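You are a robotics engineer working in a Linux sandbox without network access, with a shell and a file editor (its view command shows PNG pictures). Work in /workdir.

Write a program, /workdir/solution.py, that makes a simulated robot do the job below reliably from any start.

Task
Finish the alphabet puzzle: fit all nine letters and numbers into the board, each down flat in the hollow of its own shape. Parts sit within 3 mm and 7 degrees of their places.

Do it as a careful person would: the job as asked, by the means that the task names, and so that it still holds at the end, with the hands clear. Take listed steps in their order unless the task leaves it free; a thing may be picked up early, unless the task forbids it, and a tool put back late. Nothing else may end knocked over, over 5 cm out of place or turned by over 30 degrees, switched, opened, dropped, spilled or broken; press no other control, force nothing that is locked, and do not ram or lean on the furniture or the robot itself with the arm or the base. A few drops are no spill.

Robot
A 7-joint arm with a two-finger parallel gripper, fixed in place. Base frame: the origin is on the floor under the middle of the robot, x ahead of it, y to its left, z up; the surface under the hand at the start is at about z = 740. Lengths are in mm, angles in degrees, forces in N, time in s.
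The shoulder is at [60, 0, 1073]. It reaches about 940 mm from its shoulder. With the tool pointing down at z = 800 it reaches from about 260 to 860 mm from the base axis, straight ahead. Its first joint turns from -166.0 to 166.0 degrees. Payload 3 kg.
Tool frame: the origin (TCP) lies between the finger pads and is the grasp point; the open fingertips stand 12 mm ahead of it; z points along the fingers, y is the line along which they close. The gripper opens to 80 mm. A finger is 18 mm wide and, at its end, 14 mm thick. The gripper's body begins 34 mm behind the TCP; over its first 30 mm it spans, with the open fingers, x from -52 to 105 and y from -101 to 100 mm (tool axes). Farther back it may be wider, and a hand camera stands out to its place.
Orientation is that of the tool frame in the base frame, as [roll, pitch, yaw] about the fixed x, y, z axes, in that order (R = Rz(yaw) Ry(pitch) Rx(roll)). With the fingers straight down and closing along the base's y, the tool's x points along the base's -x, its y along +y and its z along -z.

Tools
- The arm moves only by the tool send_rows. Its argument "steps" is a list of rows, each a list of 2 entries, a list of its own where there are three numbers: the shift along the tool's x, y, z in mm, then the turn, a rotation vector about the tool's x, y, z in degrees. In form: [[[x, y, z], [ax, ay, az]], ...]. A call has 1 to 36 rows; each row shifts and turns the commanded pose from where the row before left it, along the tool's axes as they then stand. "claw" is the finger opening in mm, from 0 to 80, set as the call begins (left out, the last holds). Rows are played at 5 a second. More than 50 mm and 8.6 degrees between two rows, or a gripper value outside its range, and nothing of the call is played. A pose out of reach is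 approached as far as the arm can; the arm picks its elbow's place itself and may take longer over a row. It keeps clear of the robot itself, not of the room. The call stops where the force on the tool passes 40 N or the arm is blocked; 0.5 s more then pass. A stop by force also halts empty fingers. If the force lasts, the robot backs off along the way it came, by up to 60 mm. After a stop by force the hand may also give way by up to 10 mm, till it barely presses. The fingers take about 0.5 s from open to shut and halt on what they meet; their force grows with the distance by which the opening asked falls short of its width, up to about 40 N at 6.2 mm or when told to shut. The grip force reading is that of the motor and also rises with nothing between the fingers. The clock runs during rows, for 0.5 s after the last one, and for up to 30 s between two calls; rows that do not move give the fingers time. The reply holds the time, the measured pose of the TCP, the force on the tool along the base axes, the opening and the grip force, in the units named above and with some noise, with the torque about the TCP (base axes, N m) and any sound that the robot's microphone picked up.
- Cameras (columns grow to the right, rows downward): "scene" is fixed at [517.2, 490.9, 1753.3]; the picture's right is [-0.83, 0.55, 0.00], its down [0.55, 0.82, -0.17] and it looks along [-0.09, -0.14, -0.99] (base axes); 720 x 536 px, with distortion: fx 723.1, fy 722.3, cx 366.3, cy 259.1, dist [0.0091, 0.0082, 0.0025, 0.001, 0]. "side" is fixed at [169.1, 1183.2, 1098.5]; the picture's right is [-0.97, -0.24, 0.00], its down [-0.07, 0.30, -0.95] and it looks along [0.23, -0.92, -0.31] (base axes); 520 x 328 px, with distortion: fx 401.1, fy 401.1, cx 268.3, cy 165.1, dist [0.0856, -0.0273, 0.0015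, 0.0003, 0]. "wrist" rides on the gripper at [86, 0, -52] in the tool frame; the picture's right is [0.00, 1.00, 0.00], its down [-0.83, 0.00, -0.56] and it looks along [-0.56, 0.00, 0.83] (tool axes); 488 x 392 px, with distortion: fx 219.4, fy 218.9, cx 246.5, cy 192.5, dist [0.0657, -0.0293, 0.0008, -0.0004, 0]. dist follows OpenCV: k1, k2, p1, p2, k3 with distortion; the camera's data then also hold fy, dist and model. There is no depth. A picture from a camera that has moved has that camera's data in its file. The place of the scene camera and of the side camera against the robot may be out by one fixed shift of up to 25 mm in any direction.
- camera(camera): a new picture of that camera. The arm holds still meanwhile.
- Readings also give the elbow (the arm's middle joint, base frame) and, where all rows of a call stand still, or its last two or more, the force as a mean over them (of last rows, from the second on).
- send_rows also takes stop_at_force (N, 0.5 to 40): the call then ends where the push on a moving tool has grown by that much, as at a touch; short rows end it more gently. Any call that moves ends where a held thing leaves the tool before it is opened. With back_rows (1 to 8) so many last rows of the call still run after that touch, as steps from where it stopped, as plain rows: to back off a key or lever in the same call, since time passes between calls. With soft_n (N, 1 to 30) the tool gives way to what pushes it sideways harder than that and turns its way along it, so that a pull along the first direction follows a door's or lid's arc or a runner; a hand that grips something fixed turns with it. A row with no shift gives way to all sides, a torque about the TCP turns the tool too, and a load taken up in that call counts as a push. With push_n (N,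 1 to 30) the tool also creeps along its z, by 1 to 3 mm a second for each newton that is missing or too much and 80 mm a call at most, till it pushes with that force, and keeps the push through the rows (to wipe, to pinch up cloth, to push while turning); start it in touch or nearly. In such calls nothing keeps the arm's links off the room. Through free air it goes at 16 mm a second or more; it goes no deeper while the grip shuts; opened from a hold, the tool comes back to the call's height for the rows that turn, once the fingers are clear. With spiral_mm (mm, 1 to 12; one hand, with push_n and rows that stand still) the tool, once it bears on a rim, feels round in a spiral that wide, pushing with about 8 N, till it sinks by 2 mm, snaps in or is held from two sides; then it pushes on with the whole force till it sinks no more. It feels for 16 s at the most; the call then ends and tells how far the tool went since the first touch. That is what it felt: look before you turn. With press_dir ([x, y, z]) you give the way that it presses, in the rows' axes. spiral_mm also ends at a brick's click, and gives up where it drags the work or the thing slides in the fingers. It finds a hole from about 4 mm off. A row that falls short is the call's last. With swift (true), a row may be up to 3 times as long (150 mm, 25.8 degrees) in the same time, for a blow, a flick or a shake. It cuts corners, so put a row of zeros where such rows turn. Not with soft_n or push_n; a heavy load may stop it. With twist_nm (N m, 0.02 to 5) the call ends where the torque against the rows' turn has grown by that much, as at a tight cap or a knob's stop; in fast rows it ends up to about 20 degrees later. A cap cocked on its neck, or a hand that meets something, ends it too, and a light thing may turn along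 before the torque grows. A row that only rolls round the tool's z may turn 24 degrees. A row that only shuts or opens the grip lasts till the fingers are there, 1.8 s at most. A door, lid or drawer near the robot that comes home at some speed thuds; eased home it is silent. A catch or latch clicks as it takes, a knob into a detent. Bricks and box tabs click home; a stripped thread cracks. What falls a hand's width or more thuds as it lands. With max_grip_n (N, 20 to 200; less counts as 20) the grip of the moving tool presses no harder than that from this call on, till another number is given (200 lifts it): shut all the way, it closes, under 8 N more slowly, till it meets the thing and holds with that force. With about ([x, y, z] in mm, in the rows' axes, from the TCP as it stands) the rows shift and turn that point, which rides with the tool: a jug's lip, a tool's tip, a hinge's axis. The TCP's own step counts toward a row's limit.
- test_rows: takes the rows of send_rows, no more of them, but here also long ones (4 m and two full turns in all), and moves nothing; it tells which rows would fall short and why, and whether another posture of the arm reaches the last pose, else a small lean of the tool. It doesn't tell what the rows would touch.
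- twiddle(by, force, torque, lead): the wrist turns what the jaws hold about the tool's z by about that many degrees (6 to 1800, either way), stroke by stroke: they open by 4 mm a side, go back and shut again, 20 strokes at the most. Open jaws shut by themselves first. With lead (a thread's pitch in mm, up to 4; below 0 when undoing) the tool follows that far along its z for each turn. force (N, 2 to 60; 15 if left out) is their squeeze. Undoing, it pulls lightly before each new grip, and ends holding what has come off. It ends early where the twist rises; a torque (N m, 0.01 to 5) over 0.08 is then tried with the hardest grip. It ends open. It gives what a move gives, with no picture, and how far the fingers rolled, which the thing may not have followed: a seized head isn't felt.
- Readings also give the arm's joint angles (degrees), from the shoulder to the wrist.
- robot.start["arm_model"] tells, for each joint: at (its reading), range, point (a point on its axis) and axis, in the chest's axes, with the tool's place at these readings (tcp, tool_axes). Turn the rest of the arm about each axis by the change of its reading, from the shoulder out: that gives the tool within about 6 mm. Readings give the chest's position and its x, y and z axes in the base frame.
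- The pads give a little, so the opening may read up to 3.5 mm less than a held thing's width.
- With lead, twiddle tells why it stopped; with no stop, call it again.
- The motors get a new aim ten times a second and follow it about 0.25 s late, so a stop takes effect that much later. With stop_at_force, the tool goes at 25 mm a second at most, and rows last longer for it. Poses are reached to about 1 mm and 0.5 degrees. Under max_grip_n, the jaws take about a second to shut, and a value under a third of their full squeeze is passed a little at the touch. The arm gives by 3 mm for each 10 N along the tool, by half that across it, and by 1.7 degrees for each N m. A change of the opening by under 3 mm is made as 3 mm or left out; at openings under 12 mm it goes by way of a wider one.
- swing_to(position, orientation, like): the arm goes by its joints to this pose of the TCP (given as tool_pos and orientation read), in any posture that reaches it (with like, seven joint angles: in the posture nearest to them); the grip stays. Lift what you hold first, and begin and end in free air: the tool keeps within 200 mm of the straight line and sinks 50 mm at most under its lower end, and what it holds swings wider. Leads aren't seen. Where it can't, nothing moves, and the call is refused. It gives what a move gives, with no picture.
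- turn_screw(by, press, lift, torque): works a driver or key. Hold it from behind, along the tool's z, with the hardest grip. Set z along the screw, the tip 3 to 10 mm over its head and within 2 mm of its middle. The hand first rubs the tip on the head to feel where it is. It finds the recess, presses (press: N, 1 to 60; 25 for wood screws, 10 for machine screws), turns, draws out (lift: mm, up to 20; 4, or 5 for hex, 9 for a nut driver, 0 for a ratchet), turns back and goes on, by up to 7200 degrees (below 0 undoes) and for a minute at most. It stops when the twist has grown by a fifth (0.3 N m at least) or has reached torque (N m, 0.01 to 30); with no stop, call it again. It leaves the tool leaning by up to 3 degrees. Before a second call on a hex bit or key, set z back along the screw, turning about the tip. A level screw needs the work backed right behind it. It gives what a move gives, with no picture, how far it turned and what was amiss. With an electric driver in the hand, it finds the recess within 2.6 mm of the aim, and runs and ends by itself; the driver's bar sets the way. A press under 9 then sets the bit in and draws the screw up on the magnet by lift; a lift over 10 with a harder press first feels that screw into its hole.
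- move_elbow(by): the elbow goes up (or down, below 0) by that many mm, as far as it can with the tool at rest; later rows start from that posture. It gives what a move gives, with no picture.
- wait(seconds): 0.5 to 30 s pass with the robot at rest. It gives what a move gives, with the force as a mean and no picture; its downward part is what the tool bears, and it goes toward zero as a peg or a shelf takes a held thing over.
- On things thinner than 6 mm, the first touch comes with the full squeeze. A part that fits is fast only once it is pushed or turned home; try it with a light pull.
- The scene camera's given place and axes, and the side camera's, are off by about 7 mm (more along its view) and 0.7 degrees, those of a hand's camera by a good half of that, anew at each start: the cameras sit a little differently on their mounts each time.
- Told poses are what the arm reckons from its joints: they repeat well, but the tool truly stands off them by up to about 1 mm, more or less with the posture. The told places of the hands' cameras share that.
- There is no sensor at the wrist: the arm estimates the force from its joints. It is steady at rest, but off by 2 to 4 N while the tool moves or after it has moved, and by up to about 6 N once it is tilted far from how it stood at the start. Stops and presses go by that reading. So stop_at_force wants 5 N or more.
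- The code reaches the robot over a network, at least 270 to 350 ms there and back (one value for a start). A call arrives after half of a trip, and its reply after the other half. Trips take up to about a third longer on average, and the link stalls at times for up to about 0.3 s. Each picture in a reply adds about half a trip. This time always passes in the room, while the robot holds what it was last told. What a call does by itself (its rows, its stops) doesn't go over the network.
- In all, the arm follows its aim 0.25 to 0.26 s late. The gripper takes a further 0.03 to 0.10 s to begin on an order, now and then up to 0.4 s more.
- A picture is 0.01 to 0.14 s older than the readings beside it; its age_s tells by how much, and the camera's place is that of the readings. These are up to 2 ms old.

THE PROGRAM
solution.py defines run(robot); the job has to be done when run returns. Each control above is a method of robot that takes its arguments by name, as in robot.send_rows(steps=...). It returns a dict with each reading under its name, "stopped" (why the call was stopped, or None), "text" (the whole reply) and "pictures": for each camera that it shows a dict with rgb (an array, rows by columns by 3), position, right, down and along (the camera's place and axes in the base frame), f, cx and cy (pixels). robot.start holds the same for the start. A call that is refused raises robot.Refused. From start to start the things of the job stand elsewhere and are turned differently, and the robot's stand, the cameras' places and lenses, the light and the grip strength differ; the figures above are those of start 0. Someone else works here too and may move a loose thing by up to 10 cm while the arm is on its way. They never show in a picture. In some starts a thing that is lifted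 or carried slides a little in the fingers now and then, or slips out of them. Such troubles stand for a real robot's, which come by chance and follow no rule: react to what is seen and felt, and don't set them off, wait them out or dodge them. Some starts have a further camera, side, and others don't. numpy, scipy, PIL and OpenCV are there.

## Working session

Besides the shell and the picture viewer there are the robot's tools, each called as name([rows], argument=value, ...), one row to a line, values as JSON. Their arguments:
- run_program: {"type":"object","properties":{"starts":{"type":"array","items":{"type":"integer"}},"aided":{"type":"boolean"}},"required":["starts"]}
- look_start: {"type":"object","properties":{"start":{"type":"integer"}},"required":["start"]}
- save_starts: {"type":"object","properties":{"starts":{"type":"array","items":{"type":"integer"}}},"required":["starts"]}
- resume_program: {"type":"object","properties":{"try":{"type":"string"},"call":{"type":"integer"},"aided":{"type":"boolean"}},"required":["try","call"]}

Start 0 reads:
clock: 0.0
tool_pos: [410.9, 112.0, 1005.6]
orientation: [-180.0, 0.0, -180.0]
contact_force: [0.0, 0.0, 0.0]
ft_torque: [0.0, 0.0, 0.0]
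grip_width: 80.0
grasp_force: 0.0
joint angles: [16.9, -26.8, 0.9, 156.2, 0.5, 50.7, 17.3]
elbow: [-5.9, -19.0, 1392.1]
chest position: [0.1, -0.1, 1073.1]
chest axes: [[1.0, 0.0, 0.0], [0.0, 1.0, 0.0], [0.0, 0.0, 1.0]]
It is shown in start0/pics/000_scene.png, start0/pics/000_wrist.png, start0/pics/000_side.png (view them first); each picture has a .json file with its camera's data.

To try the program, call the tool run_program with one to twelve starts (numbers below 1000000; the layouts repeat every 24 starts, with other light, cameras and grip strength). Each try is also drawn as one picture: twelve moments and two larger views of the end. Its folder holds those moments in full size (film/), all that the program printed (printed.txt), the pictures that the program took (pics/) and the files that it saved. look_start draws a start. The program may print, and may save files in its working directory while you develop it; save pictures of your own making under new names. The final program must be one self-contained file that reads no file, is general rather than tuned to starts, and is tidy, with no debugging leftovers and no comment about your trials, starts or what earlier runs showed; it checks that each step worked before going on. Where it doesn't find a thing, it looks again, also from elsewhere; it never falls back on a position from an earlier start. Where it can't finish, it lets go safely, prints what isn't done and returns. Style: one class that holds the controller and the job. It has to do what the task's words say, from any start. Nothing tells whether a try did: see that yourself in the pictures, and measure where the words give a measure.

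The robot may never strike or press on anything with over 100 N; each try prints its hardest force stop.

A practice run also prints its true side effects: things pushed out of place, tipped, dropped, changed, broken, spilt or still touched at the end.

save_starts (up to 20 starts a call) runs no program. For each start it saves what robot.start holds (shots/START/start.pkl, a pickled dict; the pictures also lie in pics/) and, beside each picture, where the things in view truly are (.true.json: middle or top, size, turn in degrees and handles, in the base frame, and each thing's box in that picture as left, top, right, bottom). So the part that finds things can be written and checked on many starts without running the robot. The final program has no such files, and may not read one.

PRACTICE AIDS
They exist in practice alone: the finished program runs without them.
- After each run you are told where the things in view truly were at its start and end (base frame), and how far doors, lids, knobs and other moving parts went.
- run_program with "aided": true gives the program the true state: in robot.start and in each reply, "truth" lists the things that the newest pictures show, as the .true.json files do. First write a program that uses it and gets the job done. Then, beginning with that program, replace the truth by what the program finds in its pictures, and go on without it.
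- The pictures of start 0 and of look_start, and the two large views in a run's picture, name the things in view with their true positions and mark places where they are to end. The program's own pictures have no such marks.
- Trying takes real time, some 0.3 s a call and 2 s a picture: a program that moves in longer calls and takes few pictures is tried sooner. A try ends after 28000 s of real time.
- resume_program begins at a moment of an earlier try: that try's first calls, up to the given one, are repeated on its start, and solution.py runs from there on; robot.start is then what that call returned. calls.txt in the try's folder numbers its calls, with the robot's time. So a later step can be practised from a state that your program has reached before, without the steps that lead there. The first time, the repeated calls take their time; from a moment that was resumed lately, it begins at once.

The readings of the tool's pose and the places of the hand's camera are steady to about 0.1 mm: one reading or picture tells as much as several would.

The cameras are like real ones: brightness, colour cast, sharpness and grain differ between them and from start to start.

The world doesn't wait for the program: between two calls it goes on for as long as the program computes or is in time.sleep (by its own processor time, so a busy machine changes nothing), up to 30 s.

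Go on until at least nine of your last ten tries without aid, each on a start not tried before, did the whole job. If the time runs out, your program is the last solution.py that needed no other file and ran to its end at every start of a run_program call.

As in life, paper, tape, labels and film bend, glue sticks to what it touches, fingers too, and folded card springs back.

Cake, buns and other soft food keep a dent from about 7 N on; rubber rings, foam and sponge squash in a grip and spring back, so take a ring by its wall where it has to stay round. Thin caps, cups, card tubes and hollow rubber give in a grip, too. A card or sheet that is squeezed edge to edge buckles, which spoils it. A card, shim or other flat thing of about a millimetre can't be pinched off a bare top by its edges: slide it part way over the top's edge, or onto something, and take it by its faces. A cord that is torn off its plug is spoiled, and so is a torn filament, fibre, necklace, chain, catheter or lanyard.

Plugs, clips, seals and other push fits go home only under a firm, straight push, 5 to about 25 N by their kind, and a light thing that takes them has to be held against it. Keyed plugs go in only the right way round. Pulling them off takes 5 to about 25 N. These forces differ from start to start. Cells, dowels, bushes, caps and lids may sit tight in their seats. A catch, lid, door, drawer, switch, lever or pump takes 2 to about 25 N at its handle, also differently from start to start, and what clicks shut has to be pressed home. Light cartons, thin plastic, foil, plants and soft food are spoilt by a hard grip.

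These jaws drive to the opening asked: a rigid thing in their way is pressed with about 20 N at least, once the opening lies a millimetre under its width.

```bash
cd /workdir; ls -laR . | head -50; cat start0/pics/*.json; nproc; free -g; python3 -c "import cv2, scipy, numpy; print(cv2.__version__, scipy.__version__, numpy.__version__)"; pip list 2>/dev/null
```

```text
.:
total 16
drwxr-xr-x  4 agent agent 4096 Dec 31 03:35 .
drwxr-xr-x 22 root  root  4096 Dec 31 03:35 ..
drwxr-xr-x  2 agent agent 4096 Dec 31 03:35 pics
drwxr-xr-x  3 agent agent 4096 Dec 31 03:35 start0

./pics:
total 8
drwxr-xr-x 2 agent agent 4096 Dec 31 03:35 .
drwxr-xr-x 4 agent agent 4096 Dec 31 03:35 ..

./start0:
total 12
drwxr-xr-x 3 agent agent 4096 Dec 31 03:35 .
drwxr-xr-x 4 agent agent 4096 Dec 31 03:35 ..
drwxr-xr-x 2 agent agent 4096 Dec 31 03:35 pics

./start0/pics:
total 988
drwxr-xr-x 2 agent agent   4096 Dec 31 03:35 .
drwxr-xr-x 3 agent agent   4096 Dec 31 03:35 ..
-rw-r--r-- 1 agent agent    272 Jan  1  1970 000_scene.json
-rw-r--r-- 1 agent agent 507615 Jan  1  1970 000_scene.png
-rw-r--r-- 1 agent agent    276 Jan  1  1970 000_side.json
-rw-r--r-- 1 agent agent 259320 Jan  1  1970 000_side.png
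-rw-r--r-- 1 agent agent    273 Jan  1  1970 000_wrist.json
-rw-r--r-- 1 agent agent 217143 Jan  1  1970 000_wrist.png
{"position": [517.2, 490.9, 1753.3], "right": [-0.8326, 0.5539, 0.0], "down": [0.5459, 0.8204, -0.1702], "along": [-0.0943, -0.1417, -0.9854], "f": 723.1, "cx": 366.3, "cy": 259.1, "fy": 722.3, "dist": [0.0091, 0.0082, 0.0025, 0.001, 0], "model": "radial", "age_s": 0.059}{"position": [169.1, 1183.2, 1098.5], "right": [-0.9711, -0.2386, 0.0], "down": [-0.0744, 0.3028, -0.9501], "along": [0.2267, -0.9227, -0.3118], "f": 401.1, "cx": 268.3, "cy": 165.1, "fy": 401.1, "dist": [0.0856, -0.0273, 0.0015, 0.0003, 0], "model": "radial", "age_s": 0.051}{"position": [324.2, 112.8, 1058.8], "right": [-0.0003, 1.0, -0.001], "down": [0.8275, 0.0009, 0.5615], "along": [0.5615, -0.0006, -0.8275], "f": 219.4, "cx": 246.5, "cy": 192.5, "fy": 218.9, "dist": [0.0657, -0.0293, 0.0008, -0.0004, 0], "model": "radial", "age_s": 0.054}2
               total        used        free      shared  buff/cache   available
Mem:               3           0           3           0           0           3
Swap:              0           0           0
4.12.0 1.16.1 2.3.5
```

View /workdir/start0/pics/000_scene.png

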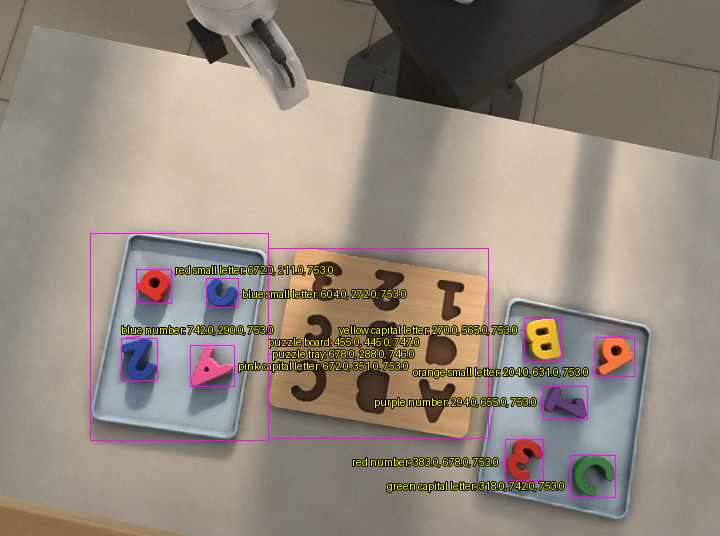

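View /workdir/start0/pics/000_wrist.png

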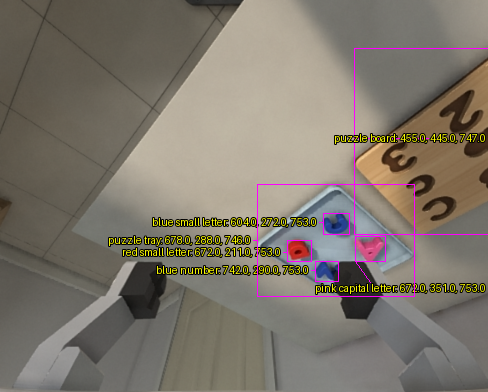

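View /workdir/start0/pics/000_side.png

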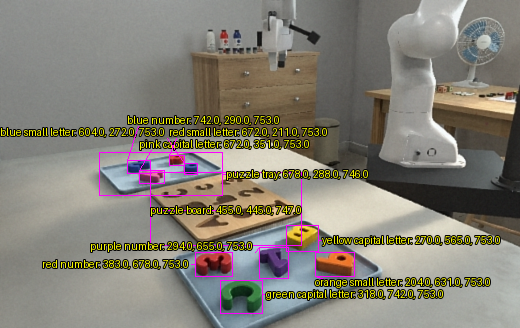

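save_starts(starts=[0,1,2,3,4,5,6,7,8,9,10,11])

```text
shots/0: start.pkl, pics/000_scene.true.json, pics/000_wrist.true.json, pics/000_side.true.json
shots/1: start.pkl, pics/000_scene.true.json, pics/000_wrist.true.json, pics/000_side.true.json
shots/2: start.pkl, pics/000_scene.true.json, pics/000_wrist.true.json, pics/000_side.true.json
shots/3: start.pkl, pics/000_scene.true.json, pics/000_wrist.true.json, pics/000_side.true.json
shots/4: start.pkl, pics/000_scene.true.json, pics/000_wrist.true.json, pics/000_side.true.json
shots/5: start.pkl, pics/000_scene.true.json, pics/000_wrist.true.json, pics/000_side.true.json
shots/6: start.pkl, pics/000_scene.true.json, pics/000_wrist.true.json, pics/000_side.true.json
shots/7: start.pkl, pics/000_scene.true.json, pics/000_wrist.true.json, pics/000_side.true.json
shots/8: start.pkl, pics/000_scene.true.json, pics/000_wrist.true.json, pics/000_side.true.json
shots/9: start.pkl, pics/000_scene.true.json, pics/000_wrist.true.json, pics/000_side.true.json
shots/10: start.pkl, pics/000_scene.true.json, pics/000_wrist.true.json, pics/000_side.true.json
shots/11: start.pkl, pics/000_scene.true.json, pics/000_wrist.true.json, pics/000_side.true.json
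```

```bash
cd /workdir; ls -R shots/0; cat shots/0/pics/000_scene.true.json; python3 -c "
import pickle
d=pickle.load(open('shots/0/start.pkl','rb'))
for k,v in d.items():
    if k=='pictures':
        for c,p in v.items():
            print(c,{kk:(vv if kk!='rgb' else vv.shape) for kk,vv in p.items()})
    else: print(k,v)
"
```

```text
shots/0:
pics
start.pkl

shots/0/pics:
000_scene.json
000_scene.png
000_scene.true.json
000_side.json
000_side.png
000_side.true.json
000_wrist.json
000_wrist.png
000_wrist.true.json
{"time_s": 0.0, "things": [{"name": "puzzle board", "centre": [455.0, 445.0, 747.0], "size": [270.0, 220.0, 14.0], "yaw": -43.0, "tilt": 0, "foot_top_z": [740.0, 754.0], "box": [268, 248, 488, 438]}, {"name": "pink capital letter", "centre": [672.0, 351.0, 753.0], "size": [48.0, 54.0, 18.0], "yaw": -76.0, "tilt": 0, "foot_top_z": [744.0, 762.0], "box": [190, 345, 234, 386]}, {"name": "yellow capital letter", "centre": [270.0, 565.0, 753.0], "size": [41.0, 54.0, 18.0], "yaw": -25.0, "tilt": 0, "foot_top_z": [744.0, 762.0], "box": [524, 318, 561, 361]}, {"name": "green capital letter", "centre": [318.0, 742.0, 753.0], "size": [44.0, 54.0, 18.0], "yaw": 95.0, "tilt": 0, "foot_top_z": [744.0, 762.0], "box": [571, 455, 615, 497]}, {"name": "red small letter", "centre": [672.0, 211.0, 753.0], "size": [39.0, 40.0, 18.0], "yaw": 24.0, "tilt": 0, "foot_top_z": [744.0, 762.0], "box": [136, 269, 171, 303]}, {"name": "orange small letter", "centre": [204.0, 631.0, 753.0], "size": [39.0, 54.0, 18.0], "yaw": -95.0, "tilt": 0, "foot_top_z": [744.0, 762.0], "box": [595, 337, 634, 376]}, {"name": "blue small letter", "centre": [604.0, 272.0, 753.0], "size": [34.0, 41.0, 18.0], "yaw": -151.0, "tilt": 0, "foot_top_z": [744.0, 762.0], "box": [206, 278, 238, 307]}, {"name": "purple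 number", "centre": [294.0, 655.0, 753.0], "size": [36.0, 54.0, 18.0], "yaw": 30.0, "tilt": 0, "foot_top_z": [744.0, 762.0], "box": [543, 386, 587, 419]}, {"name": "blue number", "centre": [742.0, 290.0, 753.0], "size": [39.0, 54.0, 18.0], "yaw": -16.0, "tilt": 0, "foot_top_z": [744.0, 762.0], "box": [121, 338, 157, 380]}, {"name": "red number", "centre": [383.0, 678.0, 753.0], "size": [37.0, 54.0, 18.0], "yaw": -65.0, "tilt": 0, "foot_top_z": [744.0, 762.0], "box": [505, 439, 543, 480]}, {"name": "puzzle tray", "centre": [678.0, 288.0, 746.0], "size": [200.0, 260.0, 13.0], "yaw": -41.0, "tilt": 0, "foot_top_z": [740.0, 753.0], "box": [90, 233, 268, 440]}]}stopped None
text clock: 0.0
tool_pos: [410.9, 112.0, 1005.6]
orientation: [-180.0, 0.0, -180.0]
contact_force: [0.0, 0.0, 0.0]
ft_torque: [0.0, 0.0, 0.0]
grip_width: 80.0
grasp_force: 0.0
joint angles: [16.9, -26.8, 0.9, 156.2, 0.5, 50.7, 17.3]
elbow: [-5.9, -19.0, 1392.1]
chest position: [0.1, -0.1, 1073.1]
chest axes: [[1.0, 0.0, 0.0], [0.0, 1.0, 0.0], [0.0, 0.0, 1.0]]
clock 0.0
tool_pos [410.9, 112.0, 1005.6]
orientation [-180.0, 0.0, -180.0]
contact_force [0.0, 0.0, 0.0]
ft_torque [0.0, 0.0, 0.0]
grip_width 80.0
grasp_force 0.0
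joint angles [16.9, -26.8, 0.9, 156.2, 0.5, 50.7, 17.3]
elbow [-5.9, -19.0, 1392.1]
chest position [0.1, -0.1, 1073.1]
chest axes [[1.0, 0.0, 0.0], [0.0, 1.0, 0.0], [0.0, 0.0, 1.0]]
scene {'position': array([ 517.2,  490.9, 1753.3]), 'right': array([-0.8326,  0.5539,  0.    ]), 'down': array([ 0.5459,  0.8204, -0.1702]), 'along': array([-0.0943, -0.1417, -0.9854]), 'f': 723.1, 'cx': 366.3, 'cy': 259.1, 'fy': 722.3, 'dist': array([0.0091, 0.0082, 0.0025, 0.001 , 0.    ]), 'model': 'radial', 'age_s': 0.059, 'rgb': (536, 720, 3)}
wrist {'position': array([ 324.2,  112.8, 1058.8]), 'right': array([-3.e-04,  1.e+00, -1.e-03]), 'down': array([0.8275, 0.0009, 0.5615]), 'along': array([ 5.615e-01, -6.000e-04, -8.275e-01]), 'f': 219.4, 'cx': 246.5, 'cy': 192.5, 'fy': 218.9, 'dist': array([ 0.0657, -0.0293,  0.0008, -0.0004,  0.    ]), 'model': 'radial', 'age_s': 0.054, 'rgb': (392, 488, 3)}
side {'position': array([ 169.1, 1183.2, 1098.5]), 'right': array([-0.9711, -0.2386,  0.    ]), 'down': array([-0.0744,  0.3028, -0.9501]), 'along': array([ 0.2267, -0.9227, -0.3118]), 'f': 401.1, 'cx': 268.3, 'cy': 165.1, 'fy': 401.1, 'dist': array([ 0.0856, -0.0273,  0.0015,  0.0003,  0.    ]), 'model': 'radial', 'age_s': 0.051, 'rgb': (328, 520, 3)}
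arm_model {'at': [16.86, -26.83, 0.89, 156.17, 0.51, 50.66, 17.32], 'range': [[-164.0, 164.0], [-99.0, 99.0], [-164.0, 164.0], [6.0, 174.0], [-164.0, 164.0], [-33.0, 179.0], [-209.0, 119.0]], 'point': [[60.0, 0.0, 0.0], [60.0, 0.0, 0.0], [-76.5, -41.4, 282.0], [-6.4, -18.8, 319.2], [326.8, 85.9, 139.6], [326.8, 85.9, 139.6], [410.8, 112.1, 32.6]], 'axis': [[0.0, 0.0, 1.0], [-0.29, 0.957, 0.0], [-0.432, -0.1309, 0.8923], [-0.3033, 0.9529, -0.007], [0.7383, 0.2303, -0.6339], [-0.2979, 0.9546, -0.0001], [0.0, -0.0001, -1.0]], 'slides': [False, False, False, False, False, False, False], 'tcp': [410.8, 112.1, -67.4], 'tool_axes': [[-1.0, -0.0002, 0.0], [-0.0002, 1.0, -0.0001], [0.0, -0.0001, -1.0]]}
```

save_starts(starts=[12,13,14,15,16,17,18,19,20,21,22,23])

```text
shots/12: start.pkl, pics/000_scene.true.json, pics/000_wrist.true.json, pics/000_side.true.json
shots/13: start.pkl, pics/000_scene.true.json, pics/000_wrist.true.json, pics/000_side.true.json
shots/14: start.pkl, pics/000_scene.true.json, pics/000_wrist.true.json, pics/000_side.true.json
shots/15: start.pkl, pics/000_scene.true.json, pics/000_wrist.true.json, pics/000_side.true.json
shots/16: start.pkl, pics/000_scene.true.json, pics/000_wrist.true.json, pics/000_side.true.json
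shots/17: start.pkl, pics/000_scene.true.json, pics/000_wrist.true.json, pics/000_side.true.json
shots/18: start.pkl, pics/000_scene.true.json, pics/000_wrist.true.json, pics/000_side.true.json
shots/19: start.pkl, pics/000_scene.true.json, pics/000_wrist.true.json, pics/000_side.true.json
shots/20: start.pkl, pics/000_scene.true.json, pics/000_wrist.true.json, pics/000_side.true.json
shots/21: start.pkl, pics/000_scene.true.json, pics/000_wrist.true.json, pics/000_side.true.json
shots/22: start.pkl, pics/000_scene.true.json, pics/000_wrist.true.json, pics/000_side.true.json
shots/23: start.pkl, pics/000_scene.true.json, pics/000_wrist.true.json, pics/000_side.true.json
```

```bash
cd /workdir; python3 -c "
import pickle, json, cv2, numpy as np
ims=[]
for s in range(24):
    d=pickle.load(open(f'shots/{s}/start.pkl','rb'))
    p=d['pictures']
    print(s, d['tool_pos'], d['orientation'], {c:(q['rgb'].shape, q['f']) for c,q in p.items()}, p['scene']['position'], p['scene']['along'], p['wrist']['position']-d['tool_pos'], p['wrist']['along'])
    t=json.load(open(f'shots/{s}/pics/000_scene.true.json'))
    for th in t['things']:
        if 'puzzle' in th['name']: print('    ',th['name'],th['centre'],th['size'],th['yaw'])
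    im=cv2.resize(p['scene']['rgb'][...,::-1],(640,480))
    cv2.putText(im,str(s),(10,30),0,1,(0,0,255),2)
    ims.append(im)
for k in range(4):
    m=np.vstack([np.hstack(ims[k*6+i*3:k*6+i*3+3]) for i in range(2)])
    cv2.imwrite(f'/tmp/m{k}.png',m)
"
```

```text
0 [410.9, 112.0, 1005.6] [-180.0, 0.0, -180.0] {'scene': ((536, 720, 3), 723.1), 'wrist': ((392, 488, 3), 219.4), 'side': ((328, 520, 3), 401.1)} [ 517.2  490.9 1753.3] [-0.0943 -0.1417 -0.9854] [-86.7   0.8  53.2] [ 5.615e-01 -6.000e-04 -8.275e-01]
     puzzle board [455.0, 445.0, 747.0] [270.0, 220.0, 14.0] -43.0
     puzzle tray [678.0, 288.0, 746.0] [200.0, 260.0, 13.0] -41.0
1 [281.2, -361.7, 992.6] [180.0, 0.0, 180.0] {'scene': ((536, 720, 3), 543.6), 'wrist': ((392, 488, 3), 219.4), 'side': ((328, 520, 3), 388.1)} [ 580.4   63.2 1753.9] [-0.1096 -0.087  -0.9902] [-87.1   0.1  53.2] [ 5.637e-01  4.000e-04 -8.259e-01]
     puzzle board [581.0, -11.0, 747.0] [270.0, 220.0, 14.0] -85.0
     puzzle tray [620.0, -275.0, 746.0] [200.0, 260.0, 13.0] -90.0
2 [481.6, 60.0, 988.7] [179.9, 0.0, 179.9] {'scene': ((536, 720, 3), 539.0), 'wrist': ((392, 488, 3), 219.4), 'side': ((328, 520, 3), 437.4)} [ 313.8  483.1 1773. ] [ 0.0404 -0.0667 -0.997 ] [-86.6  -0.4  53.3] [ 0.5609 -0.0015 -0.8279]
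     puzzle board [434.0, 503.0, 747.0] [270.0, 220.0, 14.0] -46.0
     puzzle tray [662.0, 336.0, 746.0] [200.0, 260.0, 13.0] -39.0
3 [391.3, 143.6, 1030.1] [180.0, 0.0, -179.9] {'scene': ((536, 720, 3), 517.9), 'wrist': ((392, 488, 3), 219.4), 'side': ((328, 520, 3), 359.1)} [ 365.3  601.  1733. ] [ 0.0142 -0.249  -0.9684] [-86.2   0.3  53.7] [ 0.5617  0.0017 -0.8274]
     puzzle board [451.0, 436.0, 747.0] [270.0, 220.0, 14.0] -155.0
     puzzle tray [668.0, 279.0, 746.0] [200.0, 260.0, 13.0] -45.0
4 [391.0, 217.6, 1049.2] [180.0, 0.0, -180.0] {'scene': ((536, 720, 3), 479.8), 'wrist': ((392, 488, 3), 219.4), 'side': ((328, 520, 3), 374.8)} [ 595.6  433.  1695.7] [-0.1365 -0.3212 -0.9371] [-86.9   0.2  53.7] [ 0.5643 -0.     -0.8256]
     puzzle board [640.0, 137.0, 747.0] [270.0, 220.0, 14.0] -88.0
     puzzle tray [617.0, 405.0, 746.0] [200.0, 260.0, 13.0] -93.0
5 [487.2, 179.5, 1019.2] [-180.0, 0.0, 180.0] {'scene': ((536, 720, 3), 537.7), 'wrist': ((392, 488, 3), 219.4), 'side': ((328, 520, 3), 374.4)} [ 694.4  254.9 1694.3] [-0.2696  0.1329 -0.9537] [-86.1  -0.6  53.2] [ 0.5621  0.001  -0.8272]
     puzzle board [518.0, 508.0, 747.0] [270.0, 220.0, 14.0] -40.0
     puzzle tray [704.0, 315.0, 746.0] [200.0, 260.0, 13.0] -45.0
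6 [388.4, 244.1, 1012.3] [179.9, 0.0, -180.0] {'scene': ((536, 720, 3), 548.7), 'wrist': ((392, 488, 3), 219.4), 'side': ((328, 520, 3), 400.6)} [ 784.4  129.6 1737.1] [-0.202  -0.1536 -0.9673] [-87.    0.1  53.1] [ 5.636e-01  8.000e-04 -8.261e-01]
     puzzle board [731.0, -17.0, 747.0] [270.0, 220.0, 14.0] -88.0
     puzzle tray [720.0, 255.0, 746.0] [200.0, 260.0, 13.0] -90.0
7 [461.2, 187.4, 1076.6] [180.0, 0.0, -180.0] {'scene': ((536, 720, 3), 654.7), 'wrist': ((392, 488, 3), 219.4), 'side': ((328, 520, 3), 389.2)} [ 603.4  170.1 1727.8] [-0.1383  0.235  -0.9621] [-85.8   0.1  53.3] [ 5.612e-01 -8.000e-04 -8.277e-01]
     puzzle board [540.0, 472.0, 747.0] [270.0, 220.0, 14.0] -46.0
8 [410.5, -36.7, 1034.5] [-179.9, -0.1, -179.7] {'scene': ((536, 720, 3), 580.6), 'wrist': ((392, 488, 3), 219.4), 'side': ((328, 520, 3), 426.8)} [ 496.9  527.7 1768.5] [-0.034  -0.1558 -0.9872] [-85.7   0.1  53.2] [ 0.5606  0.0012 -0.8281]
     puzzle board [572.0, 488.0, 747.0] [270.0, 220.0, 14.0] -130.0
9 [399.2, 276.3, 1022.0] [-180.0, 0.0, 179.8] {'scene': ((536, 720, 3), 544.8), 'wrist': ((392, 488, 3), 219.4), 'side': ((328, 520, 3), 416.3)} [ 432.5  -90.3 1750.9] [ 0.037   0.0622 -0.9974] [-85.9   0.5  53.2] [ 0.5632  0.     -0.8263]
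     puzzle board [605.0, -8.0, 747.0] [270.0, 220.0, 14.0] -88.0
     puzzle tray [620.0, 255.0, 746.0] [200.0, 260.0, 13.0] -90.0
10 [449.3, 189.8, 1028.0] [-179.9, -0.1, -179.9] {'scene': ((536, 720, 3), 513.8), 'wrist': ((392, 488, 3), 219.4), 'side': ((328, 520, 3), 437.4)} [ 104.3  676.7 1714.3] [ 0.2386 -0.2409 -0.9408] [-85.6   0.1  53.1] [ 0.561   0.0011 -0.8278]
     puzzle board [408.0, 534.0, 747.0] [270.0, 220.0, 14.0] -48.0
     puzzle tray [604.0, 355.0, 746.0] [200.0, 260.0, 13.0] -44.0
11 [432.1, 205.1, 1077.0] [180.0, 0.0, 180.0] {'scene': ((536, 720, 3), 622.3), 'wrist': ((392, 488, 3), 219.4), 'side': ((328, 520, 3), 437.4)} [  22.5  512.  1697.1] [ 0.3396 -0.0296 -0.9401] [-86.6   0.7  53.7] [ 5.610e-01  6.000e-04 -8.278e-01]
     puzzle board [397.0, 594.0, 747.0] [270.0, 220.0, 14.0] -46.0
     puzzle tray [563.0, 398.0, 746.0] [200.0, 260.0, 13.0] -46.0
12 [360.1, -176.9, 1088.3] [-180.0, 0.0, 180.0] {'scene': ((536, 720, 3), 598.8), 'wrist': ((392, 488, 3), 219.4), 'side': ((328, 520, 3), 361.5)} [ 649.6   41.5 1751.8] [-0.1554 -0.0812 -0.9845] [-86.7   0.2  52.7] [ 0.5632 -0.0017 -0.8263]
     puzzle board [625.0, -7.0, 747.0] [270.0, 220.0, 14.0] -86.0
13 [217.7, 362.3, 1019.1] [180.0, -0.1, 179.9] {'scene': ((536, 720, 3), 548.1), 'wrist': ((392, 488, 3), 219.4), 'side': ((328, 520, 3), 370.5)} [ 615.4  398.  1720.6] [-0.2571 -0.0302 -0.9659] [-86.8   0.3  53.4] [ 5.615e-01 -1.000e-04 -8.274e-01]
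     puzzle board [434.0, 484.0, 747.0] [270.0, 220.0, 14.0] -121.0
     puzzle tray [258.0, 689.0, 746.0] [200.0, 260.0, 13.0] -45.0
14 [298.4, -339.7, 1017.9] [-180.0, 0.0, -180.0] {'scene': ((536, 720, 3), 540.8), 'wrist': ((392, 488, 3), 219.4), 'side': ((328, 520, 3), 376.9)} [ 489.9   74.5 1753. ] [ 0.0256 -0.1788 -0.9836] [-86.3   0.6  53.3] [ 5.626e-01 -6.000e-04 -8.267e-01]
     puzzle board [613.0, -59.0, 747.0] [270.0, 220.0, 14.0] -83.0
     puzzle tray [628.0, -327.0, 746.0] [200.0, 260.0, 13.0] -89.0
15 [452.0, -221.2, 1041.3] [179.9, 0.0, 179.9] {'scene': ((536, 720, 3), 592.3), 'wrist': ((392, 488, 3), 219.4), 'side': ((328, 520, 3), 437.4)} [ 679.9   54.7 1735.9] [-0.1562 -0.0797 -0.9845] [-86.   -0.1  53.1] [ 0.5604 -0.     -0.8282]
     puzzle board [596.0, -17.0, 747.0] [270.0, 220.0, 14.0] 174.0
     puzzle tray [633.0, -256.0, 746.0] [200.0, 260.0, 13.0] -90.0
16 [529.4, 116.0, 997.1] [180.0, 0.0, -180.0] {'scene': ((536, 720, 3), 513.0), 'wrist': ((392, 488, 3), 219.4), 'side': ((328, 520, 3), 437.4)} [ 669.7  301.9 1702.3] [-0.2683  0.081  -0.9599] [-87.   -0.2  53.6] [ 0.5617 -0.0018 -0.8274]
     puzzle board [528.0, 525.0, 747.0] [270.0, 220.0, 14.0] 56.0
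     puzzle tray [684.0, 308.0, 746.0] [200.0, 260.0, 13.0] -40.0
17 [382.0, 152.6, 1001.6] [-180.0, 0.0, 179.9] {'scene': ((536, 720, 3), 587.0), 'wrist': ((392, 488, 3), 219.4), 'side': ((328, 520, 3), 437.4)} [ 507.8  671.7 1725.2] [-0.0436 -0.2922 -0.9554] [-85.6   0.2  53.6] [ 0.5619  0.     -0.8272]
     puzzle board [534.0, 468.0, 747.0] [270.0, 220.0, 14.0] -45.0
18 [453.8, -181.7, 986.4] [-180.0, 0.0, -179.9] {'scene': ((536, 720, 3), 508.4), 'wrist': ((392, 488, 3), 219.4), 'side': ((328, 520, 3), 395.6)} [ 539.   -51.  1751.6] [ 0.0228  0.1263 -0.9917] [-85.9  -0.4  53.6] [ 0.5634  0.0034 -0.8261]
     puzzle board [576.0, 48.0, 747.0] [270.0, 220.0, 14.0] -93.0
     puzzle tray [620.0, -217.0, 746.0] [200.0, 260.0, 13.0] -88.0
19 [466.2, 134.6, 1039.6] [180.0, 0.0, 179.8] {'scene': ((536, 720, 3), 720.1), 'wrist': ((392, 488, 3), 219.4), 'side': ((328, 520, 3), 384.7)} [ 517.8  507.9 1745.4] [-0.1373 -0.0953 -0.9859] [-86.9   0.7  53.1] [ 5.624e-01 -7.000e-04 -8.269e-01]
     puzzle board [486.0, 548.0, 747.0] [270.0, 220.0, 14.0] -44.0
     puzzle tray [660.0, 353.0, 746.0] [200.0, 260.0, 13.0] -45.0
20 [437.1, -90.4, 1051.2] [-180.0, 0.0, 179.9] {'scene': ((536, 720, 3), 518.9), 'wrist': ((392, 488, 3), 219.4), 'side': ((328, 520, 3), 437.4)} [ 490.1  -28.1 1737.1] [ 0.0326  0.127  -0.9914] [-87.1  -0.3  53.8] [ 5.617e-01 -1.000e-04 -8.274e-01]
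     puzzle board [592.0, 148.0, 747.0] [270.0, 220.0, 14.0] -6.0
     puzzle tray [669.0, -117.0, 746.0] [200.0, 260.0, 13.0] -91.0
21 [407.4, -28.8, 1025.3] [180.0, 0.0, -180.0] {'scene': ((536, 720, 3), 573.5), 'wrist': ((392, 488, 3), 219.4), 'side': ((328, 520, 3), 437.4)} [ 248.3  417.9 1789.2] [ 0.1214 -0.0294 -0.9922] [-85.6   0.1  53.3] [ 5.625e-01 -1.000e-04 -8.268e-01]
     puzzle board [430.0, 499.0, 747.0] [270.0, 220.0, 14.0] -141.0
22 [415.3, 373.3, 1024.6] [-180.0, 0.0, 180.0] {'scene': ((536, 720, 3), 574.1), 'wrist': ((392, 488, 3), 219.4), 'side': ((328, 520, 3), 378.2)} [ 595.6  440.1 1718.4] [-0.2898 -0.0141 -0.957 ] [-85.5  -0.1  53.7] [ 5.623e-01 -5.000e-04 -8.270e-01]
     puzzle board [388.0, 583.0, 747.0] [270.0, 220.0, 14.0] -121.0
     puzzle tray [562.0, 385.0, 746.0] [200.0, 260.0, 13.0] -45.0
23 [432.5, 219.2, 1038.8] [-180.0, 0.0, -179.9] {'scene': ((536, 720, 3), 550.1), 'wrist': ((392, 488, 3), 219.4), 'side': ((328, 520, 3), 388.5)} [ 468.  -245.5 1700.9] [ 0.0454  0.2221 -0.974 ] [-86.5   0.8  53.6] [ 0.5626  0.001  -0.8267]
     puzzle board [703.0, 1.0, 747.0] [270.0, 220.0, 14.0] 12.0
     puzzle tray [617.0, 256.0, 746.0] [200.0, 260.0, 13.0] -92.0
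```

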